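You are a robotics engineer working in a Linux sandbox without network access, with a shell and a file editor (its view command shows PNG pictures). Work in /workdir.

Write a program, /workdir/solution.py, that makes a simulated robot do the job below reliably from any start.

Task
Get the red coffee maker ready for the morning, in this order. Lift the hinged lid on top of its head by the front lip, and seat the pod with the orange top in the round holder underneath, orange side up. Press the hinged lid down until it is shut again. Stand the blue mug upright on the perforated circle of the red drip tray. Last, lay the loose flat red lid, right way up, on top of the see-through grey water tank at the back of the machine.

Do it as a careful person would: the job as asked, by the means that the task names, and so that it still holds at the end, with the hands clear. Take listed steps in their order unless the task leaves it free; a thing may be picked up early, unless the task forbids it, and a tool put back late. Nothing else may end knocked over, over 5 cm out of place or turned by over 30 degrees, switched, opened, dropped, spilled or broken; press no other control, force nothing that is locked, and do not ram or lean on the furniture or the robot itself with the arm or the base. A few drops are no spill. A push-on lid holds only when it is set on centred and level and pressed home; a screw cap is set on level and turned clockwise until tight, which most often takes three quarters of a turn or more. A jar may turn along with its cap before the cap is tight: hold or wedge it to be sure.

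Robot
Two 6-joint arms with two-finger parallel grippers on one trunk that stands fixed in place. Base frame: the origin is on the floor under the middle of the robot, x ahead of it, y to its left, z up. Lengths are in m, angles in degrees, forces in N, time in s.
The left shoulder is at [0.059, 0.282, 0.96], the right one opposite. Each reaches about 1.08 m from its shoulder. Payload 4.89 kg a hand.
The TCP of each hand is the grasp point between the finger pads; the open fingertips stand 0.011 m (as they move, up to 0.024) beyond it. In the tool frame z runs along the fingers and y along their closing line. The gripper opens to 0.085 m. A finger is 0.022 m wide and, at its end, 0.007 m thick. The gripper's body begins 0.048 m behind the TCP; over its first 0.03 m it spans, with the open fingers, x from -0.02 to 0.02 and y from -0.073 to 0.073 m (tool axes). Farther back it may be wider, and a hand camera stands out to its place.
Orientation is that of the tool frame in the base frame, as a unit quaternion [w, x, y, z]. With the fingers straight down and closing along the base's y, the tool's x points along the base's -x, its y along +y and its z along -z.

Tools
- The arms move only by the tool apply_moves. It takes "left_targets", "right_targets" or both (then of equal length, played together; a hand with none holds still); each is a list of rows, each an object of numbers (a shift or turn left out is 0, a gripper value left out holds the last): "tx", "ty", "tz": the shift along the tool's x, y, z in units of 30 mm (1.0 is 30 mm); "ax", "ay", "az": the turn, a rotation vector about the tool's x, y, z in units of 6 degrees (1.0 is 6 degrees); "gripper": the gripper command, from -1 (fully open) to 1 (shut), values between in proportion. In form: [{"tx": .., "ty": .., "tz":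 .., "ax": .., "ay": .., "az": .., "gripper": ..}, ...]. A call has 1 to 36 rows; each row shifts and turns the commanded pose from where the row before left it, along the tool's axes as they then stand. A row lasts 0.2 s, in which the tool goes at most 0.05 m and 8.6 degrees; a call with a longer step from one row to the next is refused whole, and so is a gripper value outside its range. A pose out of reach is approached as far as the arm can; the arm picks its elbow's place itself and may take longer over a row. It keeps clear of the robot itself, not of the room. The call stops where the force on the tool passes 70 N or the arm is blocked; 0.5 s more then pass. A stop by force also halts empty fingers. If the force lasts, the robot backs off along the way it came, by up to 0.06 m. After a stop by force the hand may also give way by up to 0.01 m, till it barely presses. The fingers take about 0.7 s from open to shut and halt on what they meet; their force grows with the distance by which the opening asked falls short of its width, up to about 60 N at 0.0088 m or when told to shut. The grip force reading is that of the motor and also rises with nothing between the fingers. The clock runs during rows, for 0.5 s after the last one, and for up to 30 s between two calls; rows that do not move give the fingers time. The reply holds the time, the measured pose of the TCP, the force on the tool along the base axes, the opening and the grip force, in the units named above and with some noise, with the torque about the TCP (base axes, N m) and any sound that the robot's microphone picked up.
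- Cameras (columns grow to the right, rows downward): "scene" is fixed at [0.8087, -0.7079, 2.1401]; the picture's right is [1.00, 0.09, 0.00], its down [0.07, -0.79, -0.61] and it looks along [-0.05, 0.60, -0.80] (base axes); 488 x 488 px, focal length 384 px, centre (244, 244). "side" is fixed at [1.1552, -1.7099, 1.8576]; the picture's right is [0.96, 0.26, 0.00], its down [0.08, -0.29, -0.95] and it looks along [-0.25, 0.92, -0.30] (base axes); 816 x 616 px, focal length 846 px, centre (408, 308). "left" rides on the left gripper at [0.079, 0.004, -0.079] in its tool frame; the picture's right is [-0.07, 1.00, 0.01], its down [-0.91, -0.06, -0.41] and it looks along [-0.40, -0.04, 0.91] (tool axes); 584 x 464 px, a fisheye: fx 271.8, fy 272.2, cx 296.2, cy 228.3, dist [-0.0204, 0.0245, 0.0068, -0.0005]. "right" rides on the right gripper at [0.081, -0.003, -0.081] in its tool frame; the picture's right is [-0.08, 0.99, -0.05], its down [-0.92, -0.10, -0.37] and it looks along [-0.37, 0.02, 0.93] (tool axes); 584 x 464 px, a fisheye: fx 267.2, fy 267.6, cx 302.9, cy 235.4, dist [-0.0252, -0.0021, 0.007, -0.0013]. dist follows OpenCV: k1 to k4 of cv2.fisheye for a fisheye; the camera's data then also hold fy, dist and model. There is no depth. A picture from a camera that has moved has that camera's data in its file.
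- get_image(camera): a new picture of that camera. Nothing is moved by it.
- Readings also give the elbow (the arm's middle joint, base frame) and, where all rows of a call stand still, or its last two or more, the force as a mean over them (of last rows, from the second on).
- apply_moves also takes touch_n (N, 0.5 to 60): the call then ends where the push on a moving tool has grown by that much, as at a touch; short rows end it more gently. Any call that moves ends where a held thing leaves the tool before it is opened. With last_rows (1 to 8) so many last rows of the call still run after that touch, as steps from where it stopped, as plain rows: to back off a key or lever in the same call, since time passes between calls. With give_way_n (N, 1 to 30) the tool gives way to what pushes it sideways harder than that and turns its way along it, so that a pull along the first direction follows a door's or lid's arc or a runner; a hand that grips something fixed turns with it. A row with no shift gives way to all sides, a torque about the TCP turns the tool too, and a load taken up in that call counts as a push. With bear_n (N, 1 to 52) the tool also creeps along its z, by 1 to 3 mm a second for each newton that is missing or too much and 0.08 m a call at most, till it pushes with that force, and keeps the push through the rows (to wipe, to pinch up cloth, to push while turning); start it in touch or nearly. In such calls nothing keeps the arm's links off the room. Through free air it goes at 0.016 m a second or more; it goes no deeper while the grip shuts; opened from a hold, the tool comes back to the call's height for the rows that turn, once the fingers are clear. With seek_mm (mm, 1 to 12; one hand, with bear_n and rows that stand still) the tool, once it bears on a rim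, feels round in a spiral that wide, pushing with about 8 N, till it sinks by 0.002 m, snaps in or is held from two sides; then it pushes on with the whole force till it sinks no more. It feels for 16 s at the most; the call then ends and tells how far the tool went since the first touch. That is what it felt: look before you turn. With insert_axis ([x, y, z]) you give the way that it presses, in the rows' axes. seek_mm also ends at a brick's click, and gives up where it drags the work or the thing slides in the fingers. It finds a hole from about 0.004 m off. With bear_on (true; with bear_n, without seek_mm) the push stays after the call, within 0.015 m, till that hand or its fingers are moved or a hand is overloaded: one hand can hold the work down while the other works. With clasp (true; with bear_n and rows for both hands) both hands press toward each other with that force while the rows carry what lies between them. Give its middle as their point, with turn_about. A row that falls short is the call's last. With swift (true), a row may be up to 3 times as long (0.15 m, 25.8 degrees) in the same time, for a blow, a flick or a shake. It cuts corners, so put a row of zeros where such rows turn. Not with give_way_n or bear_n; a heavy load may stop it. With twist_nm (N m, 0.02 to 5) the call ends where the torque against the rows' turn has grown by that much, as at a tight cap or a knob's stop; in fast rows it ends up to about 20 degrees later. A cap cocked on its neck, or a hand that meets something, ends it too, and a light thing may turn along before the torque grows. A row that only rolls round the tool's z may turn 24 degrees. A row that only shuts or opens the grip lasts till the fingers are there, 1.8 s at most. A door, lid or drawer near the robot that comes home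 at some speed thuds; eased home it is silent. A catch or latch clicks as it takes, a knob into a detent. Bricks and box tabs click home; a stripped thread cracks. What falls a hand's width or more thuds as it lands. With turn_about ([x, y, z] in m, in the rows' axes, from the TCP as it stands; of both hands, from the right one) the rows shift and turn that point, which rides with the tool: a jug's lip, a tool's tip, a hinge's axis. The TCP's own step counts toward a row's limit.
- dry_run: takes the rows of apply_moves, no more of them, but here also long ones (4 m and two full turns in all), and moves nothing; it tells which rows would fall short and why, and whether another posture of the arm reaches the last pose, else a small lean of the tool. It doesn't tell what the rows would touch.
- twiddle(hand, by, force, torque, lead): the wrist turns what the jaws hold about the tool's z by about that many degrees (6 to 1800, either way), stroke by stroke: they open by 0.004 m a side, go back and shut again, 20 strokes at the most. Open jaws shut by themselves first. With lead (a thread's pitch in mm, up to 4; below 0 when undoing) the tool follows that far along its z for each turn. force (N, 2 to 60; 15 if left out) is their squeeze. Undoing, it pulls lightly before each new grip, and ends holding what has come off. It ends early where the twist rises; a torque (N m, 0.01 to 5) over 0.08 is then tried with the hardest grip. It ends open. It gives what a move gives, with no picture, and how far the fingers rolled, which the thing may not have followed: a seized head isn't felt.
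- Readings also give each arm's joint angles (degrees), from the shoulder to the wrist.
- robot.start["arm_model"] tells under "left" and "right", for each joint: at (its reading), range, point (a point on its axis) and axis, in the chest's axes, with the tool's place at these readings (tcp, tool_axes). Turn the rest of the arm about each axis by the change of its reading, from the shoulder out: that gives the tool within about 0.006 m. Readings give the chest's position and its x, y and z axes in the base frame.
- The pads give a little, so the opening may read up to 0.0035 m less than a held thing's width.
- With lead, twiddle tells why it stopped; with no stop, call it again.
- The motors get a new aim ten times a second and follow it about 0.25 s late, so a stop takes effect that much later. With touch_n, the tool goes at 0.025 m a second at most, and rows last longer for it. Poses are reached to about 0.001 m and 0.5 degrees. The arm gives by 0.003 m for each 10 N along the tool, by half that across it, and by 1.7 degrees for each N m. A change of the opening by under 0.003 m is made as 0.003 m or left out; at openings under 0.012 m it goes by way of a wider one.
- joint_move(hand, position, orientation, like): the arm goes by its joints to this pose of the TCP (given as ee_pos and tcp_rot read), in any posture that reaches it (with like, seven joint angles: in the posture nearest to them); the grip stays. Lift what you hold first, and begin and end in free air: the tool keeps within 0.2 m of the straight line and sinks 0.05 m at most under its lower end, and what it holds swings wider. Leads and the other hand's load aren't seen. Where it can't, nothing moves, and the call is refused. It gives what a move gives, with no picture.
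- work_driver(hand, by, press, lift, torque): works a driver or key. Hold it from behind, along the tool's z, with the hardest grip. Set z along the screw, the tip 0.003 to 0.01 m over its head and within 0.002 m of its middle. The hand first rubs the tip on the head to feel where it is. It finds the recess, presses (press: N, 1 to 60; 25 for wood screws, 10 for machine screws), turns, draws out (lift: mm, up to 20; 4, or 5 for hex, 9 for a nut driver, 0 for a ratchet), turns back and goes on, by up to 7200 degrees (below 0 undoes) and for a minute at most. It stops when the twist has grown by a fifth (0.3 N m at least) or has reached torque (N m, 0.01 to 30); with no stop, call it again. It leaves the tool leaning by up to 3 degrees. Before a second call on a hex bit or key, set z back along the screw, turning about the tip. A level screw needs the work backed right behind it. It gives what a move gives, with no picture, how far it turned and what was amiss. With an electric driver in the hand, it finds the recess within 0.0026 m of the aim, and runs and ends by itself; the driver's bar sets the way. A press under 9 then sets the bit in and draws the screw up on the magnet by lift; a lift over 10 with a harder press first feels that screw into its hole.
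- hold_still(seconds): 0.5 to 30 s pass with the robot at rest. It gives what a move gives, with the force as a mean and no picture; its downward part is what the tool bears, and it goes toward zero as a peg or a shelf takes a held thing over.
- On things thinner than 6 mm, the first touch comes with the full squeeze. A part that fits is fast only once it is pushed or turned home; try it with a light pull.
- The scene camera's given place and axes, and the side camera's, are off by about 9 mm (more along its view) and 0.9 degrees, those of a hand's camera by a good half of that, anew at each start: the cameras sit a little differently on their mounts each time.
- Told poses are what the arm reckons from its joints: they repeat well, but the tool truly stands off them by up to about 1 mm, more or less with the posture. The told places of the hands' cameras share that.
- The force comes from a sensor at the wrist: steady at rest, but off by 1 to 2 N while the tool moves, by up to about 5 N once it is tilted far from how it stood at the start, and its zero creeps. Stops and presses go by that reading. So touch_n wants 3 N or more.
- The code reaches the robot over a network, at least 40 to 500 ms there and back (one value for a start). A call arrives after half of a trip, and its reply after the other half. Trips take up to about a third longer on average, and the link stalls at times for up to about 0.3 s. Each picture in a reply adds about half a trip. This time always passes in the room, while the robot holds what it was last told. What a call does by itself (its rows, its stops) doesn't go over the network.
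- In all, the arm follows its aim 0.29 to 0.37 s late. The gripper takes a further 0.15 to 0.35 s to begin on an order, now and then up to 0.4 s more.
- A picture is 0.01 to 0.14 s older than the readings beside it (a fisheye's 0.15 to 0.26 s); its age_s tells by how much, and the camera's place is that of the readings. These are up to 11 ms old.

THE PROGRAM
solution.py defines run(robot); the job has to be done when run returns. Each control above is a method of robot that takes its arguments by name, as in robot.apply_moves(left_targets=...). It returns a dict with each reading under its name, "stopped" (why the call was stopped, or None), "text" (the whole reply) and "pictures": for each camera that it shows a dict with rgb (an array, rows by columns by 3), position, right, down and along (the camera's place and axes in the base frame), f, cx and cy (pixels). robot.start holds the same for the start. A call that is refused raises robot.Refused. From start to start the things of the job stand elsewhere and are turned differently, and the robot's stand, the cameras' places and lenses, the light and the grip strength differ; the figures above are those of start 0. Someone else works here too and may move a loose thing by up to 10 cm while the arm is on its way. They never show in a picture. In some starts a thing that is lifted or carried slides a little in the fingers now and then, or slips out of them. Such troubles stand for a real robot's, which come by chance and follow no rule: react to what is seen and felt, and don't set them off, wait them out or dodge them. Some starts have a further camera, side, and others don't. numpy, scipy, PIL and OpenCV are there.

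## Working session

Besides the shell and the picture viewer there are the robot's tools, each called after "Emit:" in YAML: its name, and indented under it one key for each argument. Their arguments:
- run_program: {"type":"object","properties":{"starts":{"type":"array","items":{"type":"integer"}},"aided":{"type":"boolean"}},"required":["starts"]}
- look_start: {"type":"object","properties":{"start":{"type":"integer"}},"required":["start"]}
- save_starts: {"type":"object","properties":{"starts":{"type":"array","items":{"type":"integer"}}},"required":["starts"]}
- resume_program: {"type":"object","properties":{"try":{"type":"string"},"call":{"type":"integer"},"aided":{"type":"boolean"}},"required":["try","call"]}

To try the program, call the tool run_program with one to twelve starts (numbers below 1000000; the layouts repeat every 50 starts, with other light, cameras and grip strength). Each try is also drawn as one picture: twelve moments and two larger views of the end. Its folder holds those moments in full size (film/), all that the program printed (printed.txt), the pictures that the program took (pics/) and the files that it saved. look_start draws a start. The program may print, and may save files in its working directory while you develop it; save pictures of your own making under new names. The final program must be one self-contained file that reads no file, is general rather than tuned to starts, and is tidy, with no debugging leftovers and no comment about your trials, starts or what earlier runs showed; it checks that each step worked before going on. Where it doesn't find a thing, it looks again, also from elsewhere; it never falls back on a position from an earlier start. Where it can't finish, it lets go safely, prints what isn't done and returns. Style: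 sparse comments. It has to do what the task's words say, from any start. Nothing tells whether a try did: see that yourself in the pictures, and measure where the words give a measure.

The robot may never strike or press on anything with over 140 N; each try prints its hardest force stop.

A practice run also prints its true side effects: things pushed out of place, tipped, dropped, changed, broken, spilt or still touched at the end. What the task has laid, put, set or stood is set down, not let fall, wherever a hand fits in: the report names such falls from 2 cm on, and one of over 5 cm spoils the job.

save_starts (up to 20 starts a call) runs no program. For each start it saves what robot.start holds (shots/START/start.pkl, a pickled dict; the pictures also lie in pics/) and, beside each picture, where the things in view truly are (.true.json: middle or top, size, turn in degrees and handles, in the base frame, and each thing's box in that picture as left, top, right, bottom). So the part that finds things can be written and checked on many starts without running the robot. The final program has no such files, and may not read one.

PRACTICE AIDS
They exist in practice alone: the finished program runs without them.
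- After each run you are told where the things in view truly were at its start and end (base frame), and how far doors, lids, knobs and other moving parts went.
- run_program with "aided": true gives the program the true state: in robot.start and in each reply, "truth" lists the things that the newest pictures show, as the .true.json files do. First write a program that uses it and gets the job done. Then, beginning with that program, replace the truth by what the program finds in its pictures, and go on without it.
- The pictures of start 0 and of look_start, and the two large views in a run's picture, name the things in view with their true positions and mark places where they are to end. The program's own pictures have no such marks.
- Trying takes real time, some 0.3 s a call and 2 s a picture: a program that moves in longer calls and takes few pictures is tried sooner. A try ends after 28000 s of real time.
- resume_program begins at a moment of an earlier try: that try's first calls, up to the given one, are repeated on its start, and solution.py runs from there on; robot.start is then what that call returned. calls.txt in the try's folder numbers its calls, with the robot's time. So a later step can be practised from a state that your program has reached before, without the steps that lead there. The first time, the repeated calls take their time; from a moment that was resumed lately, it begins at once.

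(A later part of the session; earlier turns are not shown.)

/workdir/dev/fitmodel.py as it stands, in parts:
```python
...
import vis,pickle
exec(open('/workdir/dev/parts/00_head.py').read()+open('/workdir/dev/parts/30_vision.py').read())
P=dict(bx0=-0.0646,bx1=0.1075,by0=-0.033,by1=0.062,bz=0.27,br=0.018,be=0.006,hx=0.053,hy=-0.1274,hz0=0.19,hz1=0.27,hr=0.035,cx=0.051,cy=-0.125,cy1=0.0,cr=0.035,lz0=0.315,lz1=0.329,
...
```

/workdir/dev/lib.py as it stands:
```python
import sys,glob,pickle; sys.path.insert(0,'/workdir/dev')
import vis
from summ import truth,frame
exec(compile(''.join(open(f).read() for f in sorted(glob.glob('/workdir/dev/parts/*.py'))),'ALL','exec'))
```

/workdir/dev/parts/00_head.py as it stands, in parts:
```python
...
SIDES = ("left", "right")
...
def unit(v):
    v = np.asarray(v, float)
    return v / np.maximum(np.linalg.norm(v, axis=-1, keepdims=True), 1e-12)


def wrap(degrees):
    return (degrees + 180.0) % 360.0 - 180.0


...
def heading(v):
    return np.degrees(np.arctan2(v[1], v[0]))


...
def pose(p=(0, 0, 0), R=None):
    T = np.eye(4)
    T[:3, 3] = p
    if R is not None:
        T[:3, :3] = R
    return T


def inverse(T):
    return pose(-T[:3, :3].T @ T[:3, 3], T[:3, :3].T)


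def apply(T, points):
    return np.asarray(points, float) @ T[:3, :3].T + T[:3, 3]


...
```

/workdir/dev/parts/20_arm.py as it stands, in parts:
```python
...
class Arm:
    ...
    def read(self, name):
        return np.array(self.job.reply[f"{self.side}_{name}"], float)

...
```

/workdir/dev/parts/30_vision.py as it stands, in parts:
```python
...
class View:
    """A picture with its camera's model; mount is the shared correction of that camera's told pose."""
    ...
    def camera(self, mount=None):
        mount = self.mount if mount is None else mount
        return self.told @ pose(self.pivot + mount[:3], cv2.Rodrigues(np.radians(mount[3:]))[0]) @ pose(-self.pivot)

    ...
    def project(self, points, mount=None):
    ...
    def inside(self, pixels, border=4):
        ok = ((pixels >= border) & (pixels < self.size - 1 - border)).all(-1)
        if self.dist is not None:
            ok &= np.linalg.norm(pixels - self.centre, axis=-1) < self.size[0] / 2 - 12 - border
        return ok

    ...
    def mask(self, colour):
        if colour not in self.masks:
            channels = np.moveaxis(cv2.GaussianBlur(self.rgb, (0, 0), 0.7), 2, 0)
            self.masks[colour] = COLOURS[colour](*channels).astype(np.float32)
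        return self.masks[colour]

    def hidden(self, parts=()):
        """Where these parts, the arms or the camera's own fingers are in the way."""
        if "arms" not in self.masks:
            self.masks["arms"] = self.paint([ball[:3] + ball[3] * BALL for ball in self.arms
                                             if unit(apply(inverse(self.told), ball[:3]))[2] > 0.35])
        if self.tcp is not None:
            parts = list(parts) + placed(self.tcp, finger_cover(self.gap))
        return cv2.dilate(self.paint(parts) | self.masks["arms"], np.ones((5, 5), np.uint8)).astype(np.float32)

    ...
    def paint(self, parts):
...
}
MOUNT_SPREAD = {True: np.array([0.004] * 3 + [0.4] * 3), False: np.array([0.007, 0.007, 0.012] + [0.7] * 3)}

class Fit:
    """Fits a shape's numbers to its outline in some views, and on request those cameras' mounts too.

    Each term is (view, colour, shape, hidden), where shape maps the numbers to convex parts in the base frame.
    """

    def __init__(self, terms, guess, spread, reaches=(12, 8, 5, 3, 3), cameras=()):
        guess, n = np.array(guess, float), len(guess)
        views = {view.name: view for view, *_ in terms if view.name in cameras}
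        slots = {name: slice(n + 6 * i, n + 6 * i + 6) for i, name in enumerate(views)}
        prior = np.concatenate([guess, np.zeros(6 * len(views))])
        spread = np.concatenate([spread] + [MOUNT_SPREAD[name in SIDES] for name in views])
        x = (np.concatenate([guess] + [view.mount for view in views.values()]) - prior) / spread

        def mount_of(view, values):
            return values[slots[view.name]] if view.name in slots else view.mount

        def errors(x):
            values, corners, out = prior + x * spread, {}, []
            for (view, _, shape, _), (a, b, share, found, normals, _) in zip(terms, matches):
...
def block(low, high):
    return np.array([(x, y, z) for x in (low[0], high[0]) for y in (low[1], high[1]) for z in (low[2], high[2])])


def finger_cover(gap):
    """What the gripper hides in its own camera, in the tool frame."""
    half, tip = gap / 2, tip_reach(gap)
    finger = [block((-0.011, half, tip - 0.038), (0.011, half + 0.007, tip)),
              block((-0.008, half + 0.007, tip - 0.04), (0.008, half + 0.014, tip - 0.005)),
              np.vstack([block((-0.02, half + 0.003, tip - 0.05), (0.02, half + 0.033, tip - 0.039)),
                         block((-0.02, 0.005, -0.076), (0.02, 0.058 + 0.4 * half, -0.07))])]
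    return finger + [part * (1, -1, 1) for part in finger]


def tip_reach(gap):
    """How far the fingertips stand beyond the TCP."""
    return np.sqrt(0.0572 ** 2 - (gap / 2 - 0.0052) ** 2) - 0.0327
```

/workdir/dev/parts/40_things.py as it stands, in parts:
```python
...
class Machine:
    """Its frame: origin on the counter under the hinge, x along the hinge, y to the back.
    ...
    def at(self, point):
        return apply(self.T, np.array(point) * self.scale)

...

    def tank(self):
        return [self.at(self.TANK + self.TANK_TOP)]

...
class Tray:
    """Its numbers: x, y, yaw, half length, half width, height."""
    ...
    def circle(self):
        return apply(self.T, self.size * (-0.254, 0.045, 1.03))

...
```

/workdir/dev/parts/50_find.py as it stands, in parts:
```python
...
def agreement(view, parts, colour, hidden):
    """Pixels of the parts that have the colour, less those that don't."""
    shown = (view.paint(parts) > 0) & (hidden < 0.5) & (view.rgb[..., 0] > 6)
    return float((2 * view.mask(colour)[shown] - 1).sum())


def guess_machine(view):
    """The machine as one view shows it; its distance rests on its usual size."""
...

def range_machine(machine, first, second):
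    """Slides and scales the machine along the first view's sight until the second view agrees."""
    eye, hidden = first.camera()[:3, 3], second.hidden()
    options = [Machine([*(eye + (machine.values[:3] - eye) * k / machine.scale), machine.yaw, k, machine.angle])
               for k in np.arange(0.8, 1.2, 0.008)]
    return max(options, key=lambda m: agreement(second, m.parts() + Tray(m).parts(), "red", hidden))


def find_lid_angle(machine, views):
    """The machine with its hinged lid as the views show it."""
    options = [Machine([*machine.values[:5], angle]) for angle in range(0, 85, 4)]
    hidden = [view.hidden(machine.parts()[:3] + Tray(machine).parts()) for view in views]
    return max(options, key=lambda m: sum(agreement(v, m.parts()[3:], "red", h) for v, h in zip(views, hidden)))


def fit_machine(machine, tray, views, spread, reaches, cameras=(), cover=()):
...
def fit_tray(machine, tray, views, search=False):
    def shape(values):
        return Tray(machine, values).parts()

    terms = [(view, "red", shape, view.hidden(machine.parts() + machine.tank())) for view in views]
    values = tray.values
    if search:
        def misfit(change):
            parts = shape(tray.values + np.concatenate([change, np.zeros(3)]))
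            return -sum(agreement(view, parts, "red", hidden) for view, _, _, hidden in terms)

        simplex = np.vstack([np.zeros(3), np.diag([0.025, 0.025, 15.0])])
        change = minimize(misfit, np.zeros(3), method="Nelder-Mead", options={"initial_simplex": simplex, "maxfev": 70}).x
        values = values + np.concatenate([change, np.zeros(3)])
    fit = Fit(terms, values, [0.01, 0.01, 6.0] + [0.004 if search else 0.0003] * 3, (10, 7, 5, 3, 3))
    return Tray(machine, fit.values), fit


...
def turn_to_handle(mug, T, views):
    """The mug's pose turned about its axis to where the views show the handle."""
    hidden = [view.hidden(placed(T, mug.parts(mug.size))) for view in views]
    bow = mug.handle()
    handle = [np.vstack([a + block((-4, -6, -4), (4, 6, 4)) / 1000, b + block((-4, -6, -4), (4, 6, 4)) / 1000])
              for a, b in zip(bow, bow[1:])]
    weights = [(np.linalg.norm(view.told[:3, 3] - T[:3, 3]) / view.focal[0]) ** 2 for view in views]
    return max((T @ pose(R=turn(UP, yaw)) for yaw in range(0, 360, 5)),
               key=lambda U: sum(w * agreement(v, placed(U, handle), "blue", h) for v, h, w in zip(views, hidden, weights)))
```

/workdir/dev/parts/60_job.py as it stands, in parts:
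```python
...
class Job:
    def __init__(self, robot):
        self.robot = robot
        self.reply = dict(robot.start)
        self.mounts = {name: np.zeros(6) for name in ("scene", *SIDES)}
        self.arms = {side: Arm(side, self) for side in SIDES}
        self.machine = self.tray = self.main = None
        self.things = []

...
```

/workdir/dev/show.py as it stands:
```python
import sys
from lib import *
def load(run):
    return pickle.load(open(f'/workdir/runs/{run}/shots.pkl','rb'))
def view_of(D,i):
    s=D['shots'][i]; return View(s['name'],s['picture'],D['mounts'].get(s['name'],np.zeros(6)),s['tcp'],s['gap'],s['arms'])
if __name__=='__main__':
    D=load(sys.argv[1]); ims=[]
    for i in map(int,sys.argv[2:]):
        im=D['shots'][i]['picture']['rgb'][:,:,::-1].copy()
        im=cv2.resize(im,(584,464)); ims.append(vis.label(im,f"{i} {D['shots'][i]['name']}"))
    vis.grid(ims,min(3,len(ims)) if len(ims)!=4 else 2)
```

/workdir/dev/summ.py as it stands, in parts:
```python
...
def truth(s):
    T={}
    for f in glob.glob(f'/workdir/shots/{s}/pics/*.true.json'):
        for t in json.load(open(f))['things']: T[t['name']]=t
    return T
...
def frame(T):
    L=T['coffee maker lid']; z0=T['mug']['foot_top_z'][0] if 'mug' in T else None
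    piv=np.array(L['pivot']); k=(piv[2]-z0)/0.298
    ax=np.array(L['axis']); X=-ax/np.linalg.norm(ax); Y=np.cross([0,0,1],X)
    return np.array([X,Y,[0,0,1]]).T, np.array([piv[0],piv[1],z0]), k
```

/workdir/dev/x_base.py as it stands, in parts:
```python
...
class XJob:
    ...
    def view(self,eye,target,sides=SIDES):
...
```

View /workdir/dev/m1.png

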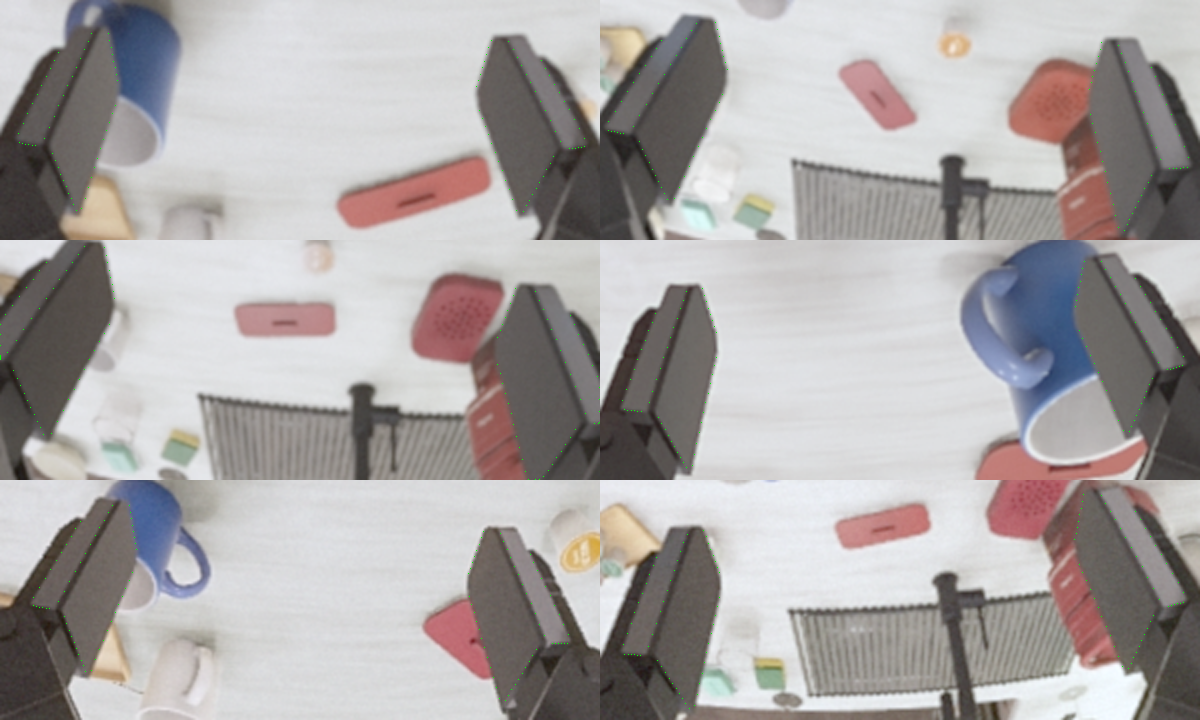

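```bash
cd /workdir/dev; python3 - <<'E'
p='parts/30_vision.py'; s=open(p).read()
s=s.replace('''MOUNT_SPREAD = {True: np.array([0.004] * 3 + [0.4] * 3), False: np.array([0.007, 0.007, 0.012] + [0.7] * 3)}''',
'''HAND_MOUNT_SPREAD = np.array([0.0002, 0.0002, 0.0004, 0.3, 0.3, 0.15])
FIXED_MOUNT_SPREAD = np.array([0.006, 0.006, 0.013, 0.6, 0.6, 0.6])''')
s=s.replace('''[MOUNT_SPREAD[name in SIDES] for name in views]''','''[HAND_MOUNT_SPREAD if name in SIDES else FIXED_MOUNT_SPREAD for name in views]''')
s=s.replace('''prior = np.concatenate([guess, np.zeros(6 * len(views))])''','''prior = np.concatenate([guess] + [cameras[name] for name in views])''')
s=s.replace('''    """Fits a shape's numbers to its outline in some views, and on request those cameras' mounts too.

    Each term is (view, colour, shape, hidden), where shape maps the numbers to convex parts in the base frame.
''','''    """Fits a shape's numbers to its outline in some views.

    Each term is (view, colour, shape, hidden), where shape maps the numbers to convex parts in the base frame.
    cameras holds the expected mount of each camera whose mount is to be fitted too.
''')
s+='''
def pad_edges(gap):
    """Points on the finger pads' edges in the tool frame, the edges' directions, and their lighter sides."""
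    half, tip, side = gap / 2, tip_reach(gap), 0.0104
    root, rubber, back = tip - 0.0371, half + 0.00177, half + 0.007
    edges = (((-side, half, root + 0.002), (-side, half, tip - 0.005), (-1, 0, 0), 12),
             ((-0.007, half, tip), (0.007, half, tip), (0, 0, 1), 8),
             ((side, rubber, root + 0.002), (side, rubber, tip - 0.005), (0, 1, 0), 12),
             ((side, back, root + 0.002), (side, back, tip - 0.012), (0, -1, 0), 10),
             ((side, rubber + 0.001, root), (side, back - 0.001, root), (0, 0, 1), 6),
             ((-0.008, half, root), (0.009, half, root), (0, 0, 1), 10))
    one = np.array([(point, np.subtract(b, a), lighter) for a, b, lighter, n in edges for point in np.linspace(a, b, n)])
    return np.moveaxis(np.vstack([one, one * (1, -1, 1)]), 1, 0)


def mount_from_fingers(view):
    """How a hand's camera truly sits, from where it sees the open fingers."""
    points, *directions = pad_edges(view.gap)
    along, lighter = (unit(view.project(apply(view.tcp, points + 1e-4 * unit(v))) - view.project(apply(view.tcp, points)))
                      for v in directions)
    normals = unit(lighter - along * (lighter * along).sum(1, keepdims=True))
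    points, grey = apply(view.tcp, points), np.log(view.rgb.mean(2) + 12)
    coarse, fine = (np.gradient(cv2.GaussianBlur(grey, (0, 0), blur))[::-1] for blur in (1.5, 1.0))

    def score(slopes, pixels):
        found = np.stack([ndimage.map_coordinates(s, [pixels[..., 1], pixels[..., 0]], order=1) for s in slopes], -1)
        return np.arcsinh((found * normals).sum(-1) / 0.04).mean(-1)

    shifts = np.mgrid[-14:14.1:0.8, -14:14.1:0.8, -26:26.1:2].reshape(3, -1).T
    scores = score(coarse, view.project(points - (shifts / 1000 @ view.told[:3, :3].T)[:, None]))
    units = np.repeat([0.001, 1.0], 3)
    best = minimize(lambda x: 0.02 * x[3:] @ x[3:] - score(fine, view.project(points, x * units)),
                    [*shifts[np.argmax(scores)], 0, 0, 0], method="Powell",
                    options={"xtol": 0.02, "ftol": 1e-5, "direc": 0.2 * np.eye(6)})
    return best.x * units

'''
open(p,'w').write(s)
p='parts/60_job.py'; s=open(p).read()
s=s.replace('''        self.mounts = {name: np.zeros(6) for name in ("scene", *SIDES)}
        self.arms = {side: Arm(side, self) for side in SIDES}
''','''        self.mounts = {name: np.zeros(6) for name in robot.start["pictures"]}
        self.arms = {side: Arm(side, self) for side in SIDES}
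''')
open(p,'w').write(s)
E
cat > t5.py <<'E'
from show import *
import sys
def start_views(run):
    st=pickle.load(open(f"/workdir/shots/{run.split('start')[1]}/start.pkl",'rb')); out={}
    for n in SIDES:
        tcp=pose(st[n+'_ee_pos'],Rotation.from_quat(np.roll(st[n+'_tcp_rot'],-1)).as_matrix())
        out[n]=View(n,st['pictures'][n],np.zeros(6),tcp,st[n+'_finger_gap'])
    return out
def merr(m,t):
    R,o,k=frame(t); L=t['coffee maker lid']
    return f"{np.round((m.at(m.HINGE)-L['pivot'])*1000,1)} z0 {(m.counter-o[2])*1000:.1f} yaw {wrap(m.yaw-heading(R[:,0])):.1f} a {m.angle:.1f}"
if __name__=='__main__':
  for run in ['007_start13']+[f'008_start{s}' for s in (0,1,2,3,4,5,12,21)]:
    D=load(run); t=truth(run.split('start')[1])
    for n,v in start_views(run).items(): D['mounts'][n][:]=mount_from_fingers(v)
    D['mounts']['scene'][:]=0; pri={n:v.copy() for n,v in D['mounts'].items()}
    n=[i for i,s in enumerate(D['shots']) if not s['things']]
    views=[view_of(D,i) for i in n]
    if run.endswith('t3'): views=views[:4]
    m=guess_machine(views[0]); a=merr(m,t)
    m=range_machine(m,*views[:2]); b=merr(m,t)
    m=find_lid_angle(m,views[:2]); loose=[0.03, 0.03, 0.03, 8.0, 0.04, 5.0]
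    m,f=fit_machine(m,Tray(m),views[:2],loose,(20,15,11,8,6,5)); print(run,'|',a,'|',b,'|',merr(m,t),round(f.share,2))
    tray=Tray(m)
    for reaches in ((16, 12, 9, 7, 5), (5, 4, 3, 2.5, 2.5)):
        m,f=fit_machine(m,tray,views,loose,reaches,pri); tray,_=fit_tray(m,Tray(m),views,search=True)
    print('     ',len(views),merr(m,t),round(f.share,2),np.round((tray.circle()-t['drip tray']['top'])*1000,1),np.round((D['mounts']['left']-pri['left'])*([1000]*3+[1]*3),2))
E
python3 t5.py; python3 show.py 008_start3 0 1 2 3
```

```text
007_start13 | [ 21.4  26.  -26.7] z0 -25.8 yaw 0.3 a 0.0 | [15.9  4.6  2.8] z0 12.1 yaw 0.3 a 0.0 | [ 8.9 -8.  -0.2] z0 7.2 yaw 1.2 a -3.4 0.52
      7 [-1.1  0.6 -1. ] z0 0.6 yaw 0.5 a 0.6 0.65 [-1.2  1.7 -0.9] [ 0.02  0.05 -0.09 -0.48  0.23 -0.02]
008_start0 | [ 14.4  10.1 -42.2] z0 -36.3 yaw 3.3 a 0.0 | [ 13.1  -1.7 -31.7] z0 -22.2 yaw 3.3 a 0.0 | [ 9.6 -1.2 -8.8] z0 -19.0 yaw 6.6 a 0.5 0.48
      7 [-1.1 -1.  -0.2] z0 2.2 yaw 0.1 a 0.5 0.6 [-1.   0.4  0.6] [ 0.   -0.02 -0.01 -0.26  0.05 -0.09]
008_start1 | [ -6.6  13.6 -28.1] z0 -25.1 yaw 7.3 a 0.0 | [ -5.6  -0.5 -18.9] z0 -12.4 yaw 7.3 a 0.0 | [-4.7  1.7  1.9] z0 6.5 yaw 2.1 a 0.4 0.51
      7 [-0.2  0.3  0.9] z0 2.2 yaw 0.1 a 0.4 0.63 [0.4 0.2 0.2] [ 0.01  0.01 -0.17  0.06 -0.08 -0.01]
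008_start2 | [  33.8  102.2 -103.6] z0 -122.7 yaw -5.4 a 0.0 | [-18.7   2.5   6.2] z0 21.7 yaw -5.4 a 0.0 | [-17.5   3.7   4.1] z0 13.5 yaw 1.5 a -0.2 0.74
      7 [ 0.3 -0.   0.4] z0 0.6 yaw 0.1 a 0.1 0.68 [ 0.9 -0.5  0.2] [ 0.01  0.03  0.1  -0.09 -0.12  0.06]
008_start3 | [ 106.8   58.6 -104.1] z0 -119.1 yaw -4.8 a 0.0 | [41.  12.3  9.1] z0 23.8 yaw -4.8 a 0.0 | [ 56.6  20.9 -10.3] z0 5.7 yaw -3.0 a -1.4 0.31
      4 [ 45.6  27.9 -11.3] z0 -9.0 yaw -2.9 a -0.6 0.16 [ 9.1 -1.8 -6.6] [-0.01  0.01  0.   -0.11 -0.08 -0.01]
008_start4 | [ 30.9 -32.5   0.5] z0 16.5 yaw 7.7 a 0.0 | [  9.2  12.1 -39.5] z0 -36.6 yaw 7.7 a 0.0 | [  8.1  16.1 -13.7] z0 -24.1 yaw 2.9 a 0.1 0.52
      7 [ 0.2 -1.4  1.5] z0 1.8 yaw 0.3 a 0.5 0.67 [0.7 0.4 1.8] [ 0.02  0.01  0.03 -0.2  -0.01 -0.03]
008_start5 | [  38.    54.4 -101.3] z0 -122.4 yaw -4.1 a 0.0 | [ 6.7  5.7 -5.3] z0 1.1 yaw -4.1 a 0.0 | [ 1.  -0.1 -4.9] z0 -8.6 yaw 4.9 a 0.7 0.64
      7 [0.2 0.8 0.1] z0 -0.4 yaw 0.5 a 0.7 0.66 [-0.   1.1 -1.1] [ 0.01  0.07 -0.07 -0.66  0.06 -0.07]
008_start12 | [ 1.9 -1.9  9.4] z0 11.4 yaw -3.7 a 0.0 | [3.1 1.  5.7] z0 6.5 yaw -3.7 a 0.0 | [-1.7 -1.5  3.5] z0 3.2 yaw -1.2 a -0.8 0.57
      7 [ 0.2 -1.2  0.4] z0 1.1 yaw -0.1 a -0.1 0.69 [ 0.4  0.3 -0.7] [ 0.03  0.03 -0.03 -0.19  0.35  0.01]
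008_start21 | [  4.7 -26.1  49.2] z0 63.2 yaw -1.0 a 0.0 | [12.5 -4.8 -8.5] z0 -12.5 yaw -1.0 a 0.0 | [11.1 -4.6 -7.4] z0 -12.2 yaw -0.7 a 0.0 0.64
      7 [-1.5 -0.6  1. ] z0 2.2 yaw 0.2 a 0.4 0.63 [-0.9  0.7  2.4] [ 0.04  0.02  0.02 -0.46  0.12 -0.03]
```

View /workdir/dev/m1.png

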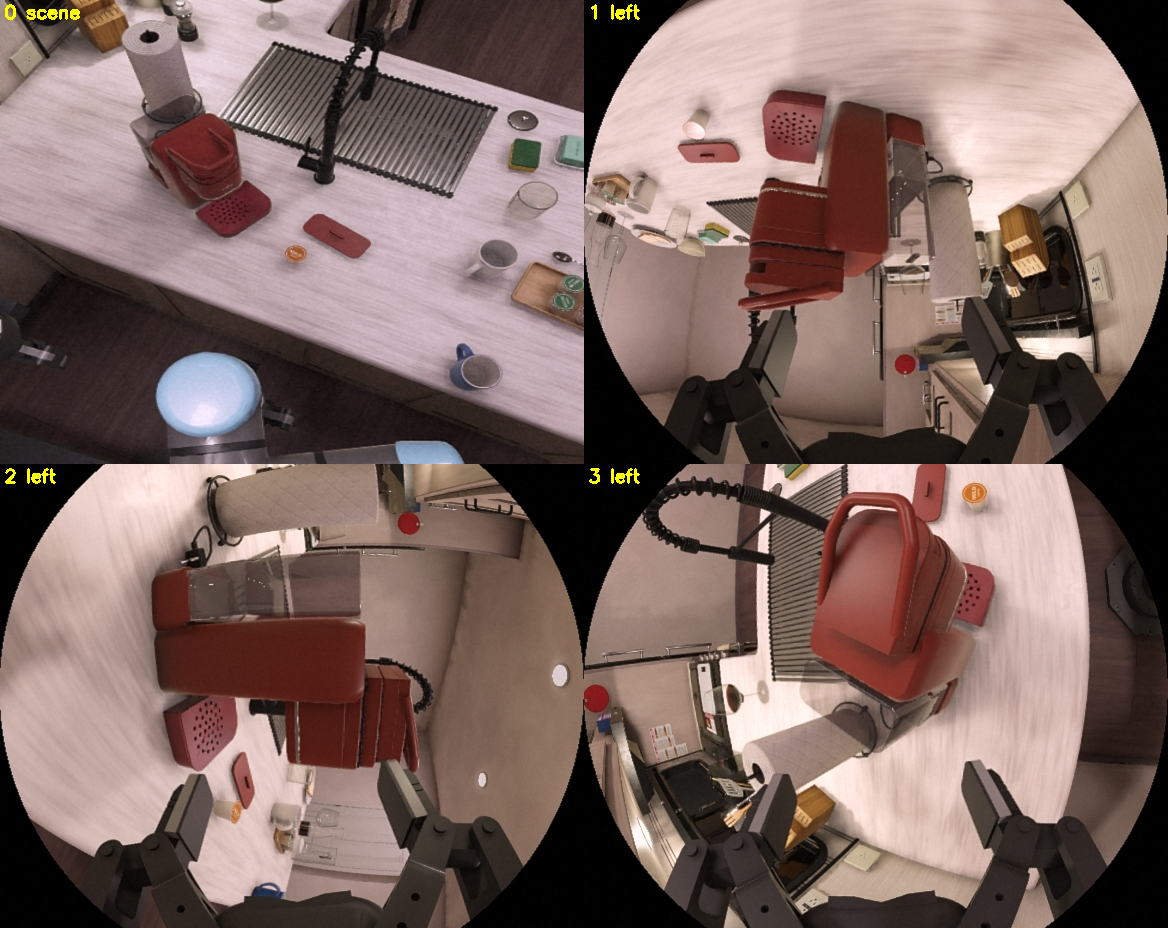

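```bash
cd /workdir/dev; python3 - <<'E'
p='parts/50_find.py'; s=open(p).read()
old=s[s.index('def range_machine'):s.index('def find_lid_angle')]
new='''def pixel_area(view, point):
    return (np.linalg.norm(view.told[:3, 3] - point) / view.focal[0]) ** 2


def descend(misfit, steps, evaluations):
    """The change, of about the size of these steps, that makes the misfit least."""
    simplex = np.vstack([np.zeros(len(steps)), np.diag(steps)])
    return minimize(misfit, simplex[0], method="Nelder-Mead", options={"initial_simplex": simplex, "maxfev": evaluations}).x


def range_machine(machine, views):
    """Brings a rough guess at the machine to where it covers most red and least else in all views."""
    eye, hidden = views[0].camera()[:3, 3], [view.hidden() for view in views]
    areas = [pixel_area(view, machine.at((0, 0, 0.15))) for view in views]

    def misfit(values):
        m = Machine([*values, machine.angle])
        parts = m.bulk() + Tray(m).parts()
        return 0.3 * (m.scale - 0.98) ** 2 - sum(a * agreement(v, parts, "red", h) for v, h, a in zip(views, hidden, areas))

    best = min((np.array([*(eye + (machine.values[:3] - eye) * far), machine.yaw, k])
                for far in np.arange(0.74, 1.2, 0.02) for k in (0.91, 0.98, 1.05)), key=misfit)
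    for size in (1.0, -0.4):
        best = best + descend(lambda change: misfit(best + change), size * np.array([0.03, 0.03, 0.03, 8, 0.04]), 80)
    return Machine([*best, machine.angle])


'''
s=s.replace(old,new)
s=s.replace('''        simplex = np.vstack([np.zeros(3), np.diag([0.025, 0.025, 15.0])])
        change = minimize(misfit, np.zeros(3), method="Nelder-Mead", options={"initial_simplex": simplex, "maxfev": 70}).x
        values = values + np.concatenate([change, np.zeros(3)])
''','''        values = values + np.concatenate([descend(misfit, [0.025, 0.025, 15.0], 70), np.zeros(3)])
''')
s=s.replace('''    weights = [(np.linalg.norm(view.told[:3, 3] - T[:3, 3]) / view.focal[0]) ** 2 for view in views]
''','''    weights = [pixel_area(view, T[:3, 3]) for view in views]
''')
s=s.replace('''    shown = (view.paint(parts) > 0) & (hidden < 0.5) & (view.rgb[..., 0] > 6)
    return float((2 * view.mask(colour)[shown] - 1).sum())''','''    shown = view.paint(parts) > hidden
    return float((2 * view.mask(colour)[shown] - 1).sum())''')
open(p,'w').write(s)
p='parts/30_vision.py'; s=open(p).read()
s=s.replace('''                                             if unit(apply(inverse(self.told), ball[:3]))[2] > 0.35])
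''','''                                             if unit(apply(inverse(self.told), ball[:3]))[2] > 0.35])
            self.masks["arms"] |= ~self.inside(np.indices(self.size).T, 0)
''')
s=s.replace('''    return finger + [part * (1, -1, 1) for part in finger]
''','''    return finger + [part * (1, -1, 1) for part in finger] + [block((-0.03, -0.04, -0.085), (0.03, 0.04, -0.069))]
''')
open(p,'w').write(s)
p='parts/40_things.py'; s=open(p).read()
s=s.replace('''    def tank(self):
''','''    def bulk(self):
        """All that is red, in few parts."""
        parts = self.parts()
        return [parts[0], np.vstack(parts[1:3]), np.vstack(parts[3:5]),
                self.at(self.TANK * (1, 1, -0.21) + self.TANK_TOP * (1, 1, 0))]

    def tank(self):
''')
open(p,'w').write(s)
E
cat > t6.py <<'E'
from t5 import *
import time
from multiprocessing import Pool
cv2.setNumThreads(1)
def one(s):
    t0=time.time(); st=pickle.load(open(f"/workdir/shots/{s}/start.pkl",'rb')); t=truth(s)
    hv=list(start_views(f'start{s}').values())
    for v in hv: v.mount[:]=mount_from_fingers(v)
    views=[View('scene',st['pictures']['scene'],np.zeros(6))]+hv
    m=guess_machine(views[0]); m=range_machine(m,views); R,o,k=frame(t)
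    e=lambda m:(round(np.linalg.norm(m.at(m.HINGE)-t['coffee maker lid']['pivot'])*1000),round((m.counter-o[2])*1000),round(wrap(m.yaw-heading(R[:,0]))))
    a=e(m); m=find_lid_angle(m,views); ang=m.angle
    m,f=fit_machine(m,Tray(m),views,[0.03,0.03,0.03,8,0.04,5],(16,12,9,7,5))
    return f"{s}:{a}{ang:.0f}{e(m)}{f.share:.2f} {time.time()-t0:.0f}s"
with Pool(2) as p: print(' | '.join(p.map(one,range(50))))
E
OMP_NUM_THREADS=1 python3 t6.py
```

```text
0:(29, -16, 3)0(34, -19, -1)0.65 2s | 1:(11, 4, 3)0(21, -9, 0)0.56 2s | 2:(22, 26, -3)0(25, 23, 0)0.77 2s | 3:(49, -29, 0)4(73, -35, 1)0.43 2s | 4:(30, -16, 4)4(34, -24, 0)0.75 2s | 5:(20, -13, 1)16(4, 3, 1)0.47 2s | 6:(23, -1, -3)0(17, 20, 1)0.34 3s | 7:(19, 17, 0)4(21, 21, -1)0.68 2s | 8:(20, -8, -4)4(14, 0, -1)0.66 2s | 9:(15, 0, 2)0(35, -14, 2)0.39 2s | 10:(9, 8, 2)4(18, 9, 4)0.42 2s | 11:(14, -8, 4)0(15, -5, 1)0.54 3s | 12:(7, 6, -1)0(3, 0, 0)0.67 3s | 13:(23, -12, 2)0(16, -1, 0)0.47 2s | 14:(15, 9, 1)0(13, 14, -1)0.31 2s | 15:(15, 4, 0)4(27, -5, 0)0.48 2s | 16:(27, 10, -1)0(19, 6, 2)0.79 2s | 17:(44, -35, -2)0(39, -31, -2)0.61 2s | 18:(4, 9, 1)4(3, 13, 4)0.58 2s | 19:(18, 3, 4)0(19, 25, 2)0.44 2s | 20:(12, 6, -2)0(27, -11, 1)0.43 2s | 21:(11, -5, 3)0(33, -38, -1)0.43 2s | 22:(19, 4, 2)76(24, -2, -4)0.31 2s | 23:(23, 16, -3)4(26, 23, -2)0.57 2s | 24:(13, 1, 1)0(12, 11, 0)0.60 2s | 25:(3, 3, -5)0(6, 3, -2)0.50 2s | 26:(21, 2, 3)52(38, -9, 1)0.62 2s | 27:(16, -9, 6)0(20, -2, 0)0.90 2s | 28:(21, -5, 1)0(26, -5, -1)0.47 2s | 29:(18, 7, 1)0(23, 2, -2)0.59 2s | 30:(11, -6, 1)0(8, -2, 3)0.54 2s | 31:(10, 2, 1)52(26, 6, 1)0.31 2s | 32:(34, -23, 0)4(46, -21, 1)0.49 2s | 33:(17, 8, 4)0(18, 7, -1)0.60 2s | 34:(14, -3, 3)0(31, -14, 6)0.60 2s | 35:(21, -13, 1)4(17, 17, -4)0.52 2s | 36:(3, 1, 0)0(1, 3, 2)0.60 2s | 37:(56, -33, 3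)0(79, -55, -1)0.46 2s | 38:(10, -3, 0)0(13, 0, -1)0.58 2s | 39:(19, 16, -5)8(5, 20, -1)0.42 2s | 40:(37, 37, 0)0(41, 37, 0)0.55 2s | 41:(16, 12, 6)0(24, 14, 6)0.37 2s | 42:(18, -5, -1)0(17, -15, -2)0.49 2s | 43:(17, 5, 1)0(15, -3, -1)0.61 2s | 44:(32, -10, 1)4(41, -16, -1)0.53 2s | 45:(7, 7, -1)4(13, 25, -2)0.54 2s | 46:(21, -11, -1)4(21, -12, -1)0.45 2s | 47:(22, 1, -2)16(28, -2, -2)0.62 2s | 48:(37, -23, -1)0(39, -30, 0)0.46 2s | 49:(20, -12, 2)4(13, 4, 0)0.59 2s
```

```bash
cd /workdir/dev; python3 - <<'E'
p='parts/50_find.py'; s=open(p).read()
old=s[s.index('def range_machine'):s.index('def find_lid_angle')]
new='''def place_machine(machine, views, sight=None):
    """Moves a rough guess to where it covers most red and least else, first along the sight it came from."""
    hidden = [view.hidden() for view in views]
    areas = [pixel_area(view, machine.at((0, 0, 0.15))) for view in views]

    def misfit(values):
        m = Machine([*values, machine.angle])
        parts = m.bulk() + Tray(m).parts()
        return 0.3 * (m.scale - 0.98) ** 2 - sum(a * agreement(v, parts, "red", h) for v, h, a in zip(views, hidden, areas))

    best = machine.values[:5]
    if sight is not None:
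        eye = sight.camera()[:3, 3]
        best = min((np.array([*(eye + (best[:3] - eye) * far), machine.yaw, k])
                    for far in np.arange(0.74, 1.2, 0.02) for k in (0.91, 0.98, 1.05)), key=misfit)
    for size in (1.0, -0.4):
        best = best + descend(lambda change: misfit(best + change), size * np.array([0.03, 0.03, 0.03, 8, 0.04]), 80)
    return Machine([*best, machine.angle])


def aim_camera(view, machine):
    """Turns a fixed camera's mount until its picture agrees with the measured machine."""
    parts, hidden = machine.bulk() + Tray(machine).parts(), view.hidden()

    def misfit(angles):
        view.mount[3:5] = angles
        return -agreement(view, parts, "red", hidden)

    view.mount[3:5] = descend(misfit, [1.0, 1.0], 40)


'''
s=s.replace(old,new); open(p,'w').write(s)
E
cat > t7.py <<'E'
from t5 import *
from multiprocessing import Pool
cv2.setNumThreads(1)
def one(run):
    D=load(run); t=truth(run.split('start')[1]); starts=list(start_views(run).values())
    for v in starts: D['mounts'][v.name][:]=mount_from_fingers(v); v.mount=D['mounts'][v.name]
    D['mounts']['scene'][:]=0; pri={n:v.copy() for n,v in D['mounts'].items()}
    first=view_of(D,0); allv=[view_of(D,i) for i in (1,4,2,3)]
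    m=place_machine(guess_machine(first),[first]+starts,first); out=[run]
    m=place_machine(m,[first]+starts+allv[:1]); out.append(merr(m,t))
    m=place_machine(m,starts+allv[:2]); m=find_lid_angle(m,allv[:2]); out.append(merr(m,t))
    m=place_machine(m,allv); m=find_lid_angle(m,allv); aim_camera(first,m)
    loose=[0.03, 0.03, 0.03, 8.0, 0.04, 5.0]
    for views in (allv+starts+[first],allv):
      tray=Tray(m)
      for reaches in ((16, 12, 9, 7, 5), (5, 4, 3, 2.5, 2.5)):
        m,f=fit_machine(m,tray,views,loose,reaches,pri); tray,_=fit_tray(m,Tray(m),views,search=True)
      out.append(f"\n    {merr(m,t)} {f.share:.2f} {np.round((tray.circle()-t['drip tray']['top'])*1000,1)} {np.round(first.mount[3:],1)}")
    return ' | '.join(out)
with Pool(2) as p: print('\n'.join(p.map(one,['007_start13']+[f'008_start{s}' for s in (0,1,2,3,4,5,12,21)])))
E
OMP_NUM_THREADS=1 python3 t7.py
```

```text
007_start13 | [  9.5   3.2 -12. ] z0 -10.7 yaw 2.9 a 0.0 | [-1.9 -0.3 -5.4] z0 1.3 yaw 1.3 a 4.0 | 
    [-0.5  0.2 -1.4] z0 -0.0 yaw 0.6 a 0.7 0.61 [-1.2  1.8 -1.6] [-0.3 -0.6 -0.3] | 
    [-0.5  0.3 -1.4] z0 -0.2 yaw 0.7 a 0.7 0.60 [-0.7  1.7 -1.5] [-0.3 -0.6 -0.3]
008_start0 | [ 14.8  -1.2 -14. ] z0 -13.7 yaw 2.5 a 0.0 | [ 6.8  1.  -0.6] z0 -0.3 yaw -3.5 a 0.0 | 
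    [-0.9 -1.1 -0.2] z0 1.8 yaw 0.0 a 0.2 0.57 [-0.9  0.3 -0.1] [ 0.8 -0.6 -0.1] | 
    [-1.  -1.1 -0.2] z0 1.9 yaw 0.0 a 0.3 0.56 [-1.   0.4  0.4] [ 0.8 -0.6 -0.1]
008_start1 | [-0.3  3.  -3.6] z0 7.9 yaw 2.7 a 0.0 | [ 5.   2.4 -1.2] z0 9.3 yaw -1.3 a 4.0 | 
    [-0.2  0.4  0.8] z0 3.2 yaw 0.1 a 0.5 0.58 [-0.2  0.4  0.3] [ 0.6  0.2 -0.2] | 
    [ 2.6 -2.5  1.2] z0 6.0 yaw -2.9 a 0.6 0.58 [-2.6  0.1  3.9] [ 0.6  0.2 -0.2]
008_start2 | [-17.1   1.5   5.1] z0 19.1 yaw -1.5 a 0.0 | [ 2.6  2.3 -2.1] z0 0.7 yaw 0.9 a 0.0 | 
    [-0.1  0.3  0.4] z0 0.1 yaw 0.4 a 0.0 0.68 [ 1.  -0.6  0. ] [ 0.   0.7 -0.1] | 
    [-0.2  0.4  0.4] z0 -0.0 yaw 0.5 a -0.0 0.66 [ 0.8 -0.5  0.3] [ 0.   0.7 -0.1]
008_start3 | [ 7.7  1.9 -3.4] z0 1.8 yaw 0.9 a 0.0 | [ 2.4  1.  -1.1] z0 5.2 yaw 0.3 a 0.0 | 
    [-1.2 -0.5  0.1] z0 1.6 yaw -0.2 a 0.3 0.56 [-0.7  0.6  0.7] [-1.4  0.  -0.2] | 
    [-1.2 -0.5  0.2] z0 1.7 yaw -0.2 a 0.3 0.56 [-0.6  0.5  0.9] [-1.4  0.  -0.2]
008_start4 | [ 10.3  11.5 -15. ] z0 -14.3 yaw 4.6 a 0.0 | [0.2 0.3 1.2] z0 5.1 yaw 2.0 a 0.0 | 
    [ 0.  -1.4  1.6] z0 1.8 yaw 0.4 a 0.5 0.65 [0.7 0.4 2. ] [ 0.9 -0.6  0.1] | 
    [ 0.2 -1.3  1.6] z0 1.8 yaw 0.2 a 0.5 0.67 [0.8 0.5 2. ] [ 0.9 -0.6  0.1]
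008_start5 | [-0.6  2.3 -6.5] z0 -4.6 yaw 2.1 a 0.0 | [-4.5  0.2 -6.1] z0 -1.6 yaw 0.6 a 4.0 | 
    [0.2 0.7 0.1] z0 -1.1 yaw 0.5 a 0.2 0.62 [ 0.2  0.3 -1.9] [-0.1 -0.2 -0. ] | 
    [0.3 0.8 0. ] z0 -1.4 yaw 0.6 a 0.2 0.63 [-0.   0.4 -1.4] [-0.1 -0.2 -0. ]
008_start12 | [0.4 1.2 0.8] z0 7.2 yaw -2.7 a 0.0 | [ 0.1 -1.6  0.5] z0 8.3 yaw -3.2 a 0.0 | 
    [ 0.1 -1.   0.4] z0 0.7 yaw -0.0 a -0.2 0.68 [0.5 0.1 0. ] [-0.1  0.1  0.1] | 
    [-0.2 -1.1  0.6] z0 1.5 yaw -0.1 a -0.2 0.68 [0.2 0.3 0.5] [-0.1  0.1  0.1]
008_start21 | [ 6.8 -2.7 -5.3] z0 -4.5 yaw 3.7 a 0.0 | [-1.6 -0.8  0.6] z0 5.1 yaw 2.1 a 0.0 | 
    [-0.9 -0.6  0.9] z0 1.2 yaw 0.1 a 0.2 0.56 [0.2 0.9 0.7] [ 0.4 -0.3 -0.4] | 
    [-1.2 -0.6  0.9] z0 1.5 yaw 0.3 a 0.3 0.56 [-0.3  0.6  1.8] [ 0.4 -0.3 -0.4]
```

```bash
cd /workdir/runs; for s in 4 12; do echo == $s; grep -v "recheck fit\| in None" 008_start$s/log.txt | head -n 48 | cut -c1-190; done
```

```text
== 4
[15 p6 38s] survey fit 0.68/817 angle 0.6 /-0.0 err [ 0.9 -1.4 -0.6] yaw 0.3 z0 4.4 circle [0.7 2.1 3.6]
[16 p6 44s] sweep [ 60. -90. 43.5654 80. 0.0574 0.0656]
[19 p6 60s] swept None [ 2. -0.8 0.7]
[23 p8 67s] sweep [ 70. -90. 10. 10. 0.0532 0.0669]
[26 p8 83s] swept None [-0.6 0. -2.6]
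[33 p12 96s] located fit 0.95/41 pod err [ 0.3 -1.1  3.8] yaw 0.0 lean 0.0/0
[33 p12 96s] plan pod 1.7436 left False 45.0 True
[35 p13 100s] hover fit 1.00/82 [0.0007 2.1384]
[35 p13 100s] pick pod err [ 0.5 -0.4  3.8] yaw 0.0 lean 0.0/0
[37 p13 106s] down None [ 0. 0.3 -1.4] [0.001 0.5699]
[38 p13 108s] gripped 0.0505 19.8 [ 0.1 0.2 -1.6]
[40 p14 110s] hold fit 0.90/79 [-0.0002 0.0009 0.0023 -0.434 0.4877 -2.0468] 0.0505 19.7 [-0.3 0.5 -1.7] pod err [1.6 1.6 1.5] yaw 0.0 lean 1.9/0
[41 p14 116s] carried None
[42 p15 116s] hold fit 0.94/81 [ 0.0007 0.0002 -0.0009 0.0501 2.3144 -0.4694] 0.0505 19.9 [-1.5 -0.4 -2. ] pod err [1.4 2.5 2.9] yaw 0.0 lean 2.3/2
[45 p15 123s] lowered TOUCH [-0.6 -0.4 -1.3] [-0. 0.0001 0.0103] pod err [0.9 2.6 2.5] yaw 0.0 lean 0.1/3
[51 p18 131s] sweep [40. 0. 99.4222 5. 0.0338 0.0216]
[55 p18 152s] swept None [ 1.2 1.9 -1.6]
[56 p18 155s] SOUND heard: click
[56 p18 155s] pressed TOUCH [ 0.6 3. -0.6] 0.0033
[66 p24 168s] located fit 0.49/182 mug err [-0.8 -3.7  3.1] yaw 1.0 lean 0.0/0 size [-3.  -2.7]
[66 p24 168s] plan mug 5.5675 left False 63.0 False
[68 p25 172s] hover fit 0.50/136 [0.0023 5.5657]
[68 p25 172s] pick mug err [ 0.6 -1.9  3.1] yaw 1.0 lean 0.0/0 size [-3.  -2.7]
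[70 p25 178s] down None [ 1.9 2. -1.1] [0.0012 0.3435]
[71 p25 180s] gripped 0.0099 67.0 [2.4 1.7 2.1]
[73 p26 182s] hold fit 0.44/124 [ 0.0025 0.0013 -0.0018 -2.7367 -4.3869 -0.8984] 0.0099 66.5 [ 1.3 2.6 -4. ] mug err [ 1.7 -2.3  0.3] yaw 0.7 lean 4.4/1 size [-3.  -2.7]
[74 p26 186s] carried None
[75 p27 186s] hold fit 0.47/133 [ 0.0011 0. 0.0007 0.1492 2.1681 -0.6093] 0.0099 67.0 [ 1.8 -8.9 -9.6] mug err [ 3.3 -1.9  0.4] yaw 1.4 lean 1.6/2 size [-3.  -2.7]
[78 p27 193s] lowered TOUCH [-1. 0.1 -4.5] [-0.0017 -0.0009 -0.0009] mug err [ 3.2 -1.5  0.3] yaw 1.5 lean 0.3/1 size [-3.  -2.7]
[84 p30 202s] located fit 0.94/118 tank lid err [0.5 1.  3.6] yaw -0.1 lean 0.0/0
[84 p30 202s] plan tank lid 0.4463 left True 0.0 False
[86 p31 217s] hover fit 0.87/134 [0.0019 0.2372]
[86 p31 217s] pick tank lid err [ 0.2 -0.9  3.6] yaw -0.3 lean 0.0/0
[88 p31 222s] down None [-0.2 0.4 0.2] [0.0005 0.3698]
[89 p31 224s] gripped 0.0084 66.7 [-0.4 0.2 0. ]
[91 p32 226s] hold fit 0.99/172 [-0. 0.0001 0.0048 -0.4318 0.4014 0.3524] 0.0084 67.2 [ 0. 0.1 -0.7] tank lid err [ 0.1 -1.2 -0.8] yaw 0.4 lean 0.6/0
[92 p32 229s] carried None
[93 p33 229s] hold fit 0.98/170 [-0. 0.0001 -0.0001 -0.2984 0.1058 0.0958] 0.0084 66.9 [-0.1 -0.3 -0.9] tank lid err [ 0.2 -1.4 -1.3] yaw 0.1 lean 0.4/1
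[96 p33 237s] lowered None [ 0.6 0. -0.3] [-0.0004 0.0005 -0.0027] tank lid err [ 0.2 -0.6 -1.1] yaw 0.1 lean 0.2/1
[101 p35 244s] located fit 0.92/119 tank lid err [-0.3  0.1  3.6] yaw 0.2 lean 0.0/0
[101 p35 244s] plan tank lid 3.917 left False 24.0 False
[103 p36 257s] hover fit 0.86/142 [0.0017 0.0635]
[103 p36 257s] pick tank lid err [-0.2  1.8  3.6] yaw 0.3 lean 0.0/0
[105 p36 262s] down None [-0.8 -0.2 -0.7] [0.0003 0.2126]
[106 p36 264s] gripped 0.0084 66.9 [-0.8 -0.3 -0.6]
[108 p37 266s] hold fit 0.86/173 [ 0.0003 -0.0001 0.0039 -0.1072 -0.4629 0.1875] 0.0084 66.0 [-0.4 0.5 -1.6] tank lid err [-0.   3.2 -0.2] yaw 0.3 lean 0.6/0
[111 p37 276s] lowered None [-0.7 -0.2 -1.4] [ 0.0002 0.0003 -0.0031] tank lid err [ 0.1  3.  -0.4] yaw 0.2 lean 0.1/0
[113 p37 280s] TROUBLE there is no free way for the tank lid
== 12
[15 p6 35s] survey fit 0.69/963 angle -0.1 /-0.0 err [ 0.2 -1.3  0.3] yaw -0.1 z0 0.6 circle [ 0.2  0.9 -0.7]
[16 p6 42s] sweep [ 60. -90. 42.8708 62. 0.0561 0.0649]
[19 p6 55s] swept None [-2. 1.3 0.2]
[23 p8 62s] sweep [ 70. -90. 10. 10. 0.0537 0.0654]
[26 p8 75s] swept None [-3.1 3.2 2.8]
[33 p12 86s] located fit 0.89/34 pod err [-0.3 -0.8  1.3] yaw 0.0 lean 0.0/0
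[33 p12 86s] plan pod 1.9 right False 45.0 True
[35 p13 92s] hover fit 0.74/55 [0.0019 2.2908]
[35 p13 92s] pick pod err [0.9 0.6 1.3] yaw 0.0 lean 0.0/0
[37 p13 97s] down None [-0.3 0.7 -0.1] [0.001 0.3246]
[38 p13 99s] gripped 0.0471 17.6 [-0.4 0.6 0.3]
[40 p14 101s] hold fit 0.79/58 [ 0.0016 0.0013 -0.0016 -1.6468 0.737 -2.309 ] 0.0471 17.0 [-0.3 0.7 -0.4] pod err [1.7 0.2 3.5] yaw 0.0 lean 3.0/1
[41 p14 107s] carried None
[42 p15 107s] hold fit 0.68/48 [ 0.0011 0.0001 -0.0003 0.7028 -0.3395 -1.2177] 0.0471 17.8 [-1.3 1.2 0.3] pod err [ 2.6 -0.2  3.8] yaw 0.0 lean 0.4/4
[45 p15 113s] lowered TOUCH [-1.3 1.4 1.5] [0.0001 0. 0.0131] pod err [ 2.  -0.7  3.9] yaw 0.0 lean 0.1/4
[51 p18 123s] sweep [70. 0. 41.4445 5. 0.04 0.0638]
[55 p18 140s] swept None [-2. 3.9 2.5]
[56 p18 143s] SOUND heard: click
[56 p18 143s] pressed TOUCH [-1.7 4. 3.1] 0.0004
[66 p24 158s] located fit 0.35/130 mug err [-0.9 -0.2  0.9] yaw -5.3 lean 0.0/0 size [-1.6  0.6]
[66 p24 158s] plan mug 5.8568 right False 63.0 False
[68 p25 165s] hover fit 0.42/105 [ 0.0034 19.8678]
[68 p25 165s] pick mug err [ 2.5 -0.1  0.9] yaw -5.3 lean 0.0/0 size [-1.6  0.6]
[70 p25 170s] down None [1.5 0.4 1.1] [0.0007 0.2456]
[71 p25 171s] gripped 0.0106 30.0 [1.5 0.3 1.8]
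[73 p26 173s] hold fit 0.43/113 [ 0.0033 0.0015 -0.0028 -2.5603 -2.9039 -0.0222] 0.0106 29.9 [ 1.1 0.1 -2.5] mug err [ 2.1  1.3 -0.3] yaw -5.1 lean 3.1/0 size [-1.6  0.6]
[74 p26 179s] carried None
[75 p27 179s] hold fit 0.43/113 [-0.0024 -0.0005 -0.0005 0.7248 2.3263 -0.4997] 0.0106 29.4 [-9.6 0.2 -3.8] mug err [-2.6  0.2  2.4] yaw -5.9 lean 2.2/2 size [-1.6  0.6]
[78 p27 184s] lowered TOUCH [-1.9 2.9 -0.7] [ 0.0003 -0.0002 0.0033] mug err [-2.9  0.3  2. ] yaw -5.2 lean 0.3/0 size [-1.6  0.6]
[84 p30 192s] located fit 0.97/106 tank lid err [-0.2 -0.4  0.5] yaw 0.2 lean 0.0/0
[84 p30 192s] TROUBLE no grasp takes the tank lid to its place
[87 p32 194s] located fit 0.97/106 tank lid err [-0.2 -0.5  0.5] yaw 0.2 lean 0.0/0
[87 p32 194s] TROUBLE no grasp takes the tank lid to its place
[90 p34 197s] located fit 0.92/100 tank lid err [-0.3 -0.2  0.5] yaw 0.1 lean 0.0/0
[90 p34 197s] TROUBLE no grasp takes the tank lid to its place
[93 p36 199s] located fit 0.95/104 tank lid err [-0.  -0.3  0.5] yaw 0.2 lean 0.0/0
[93 p36 199s] TROUBLE no grasp takes the tank lid to its place
[93 p36 199s] CRASH <run_path>.Trouble: no grasp takes the tank lid to its place
```

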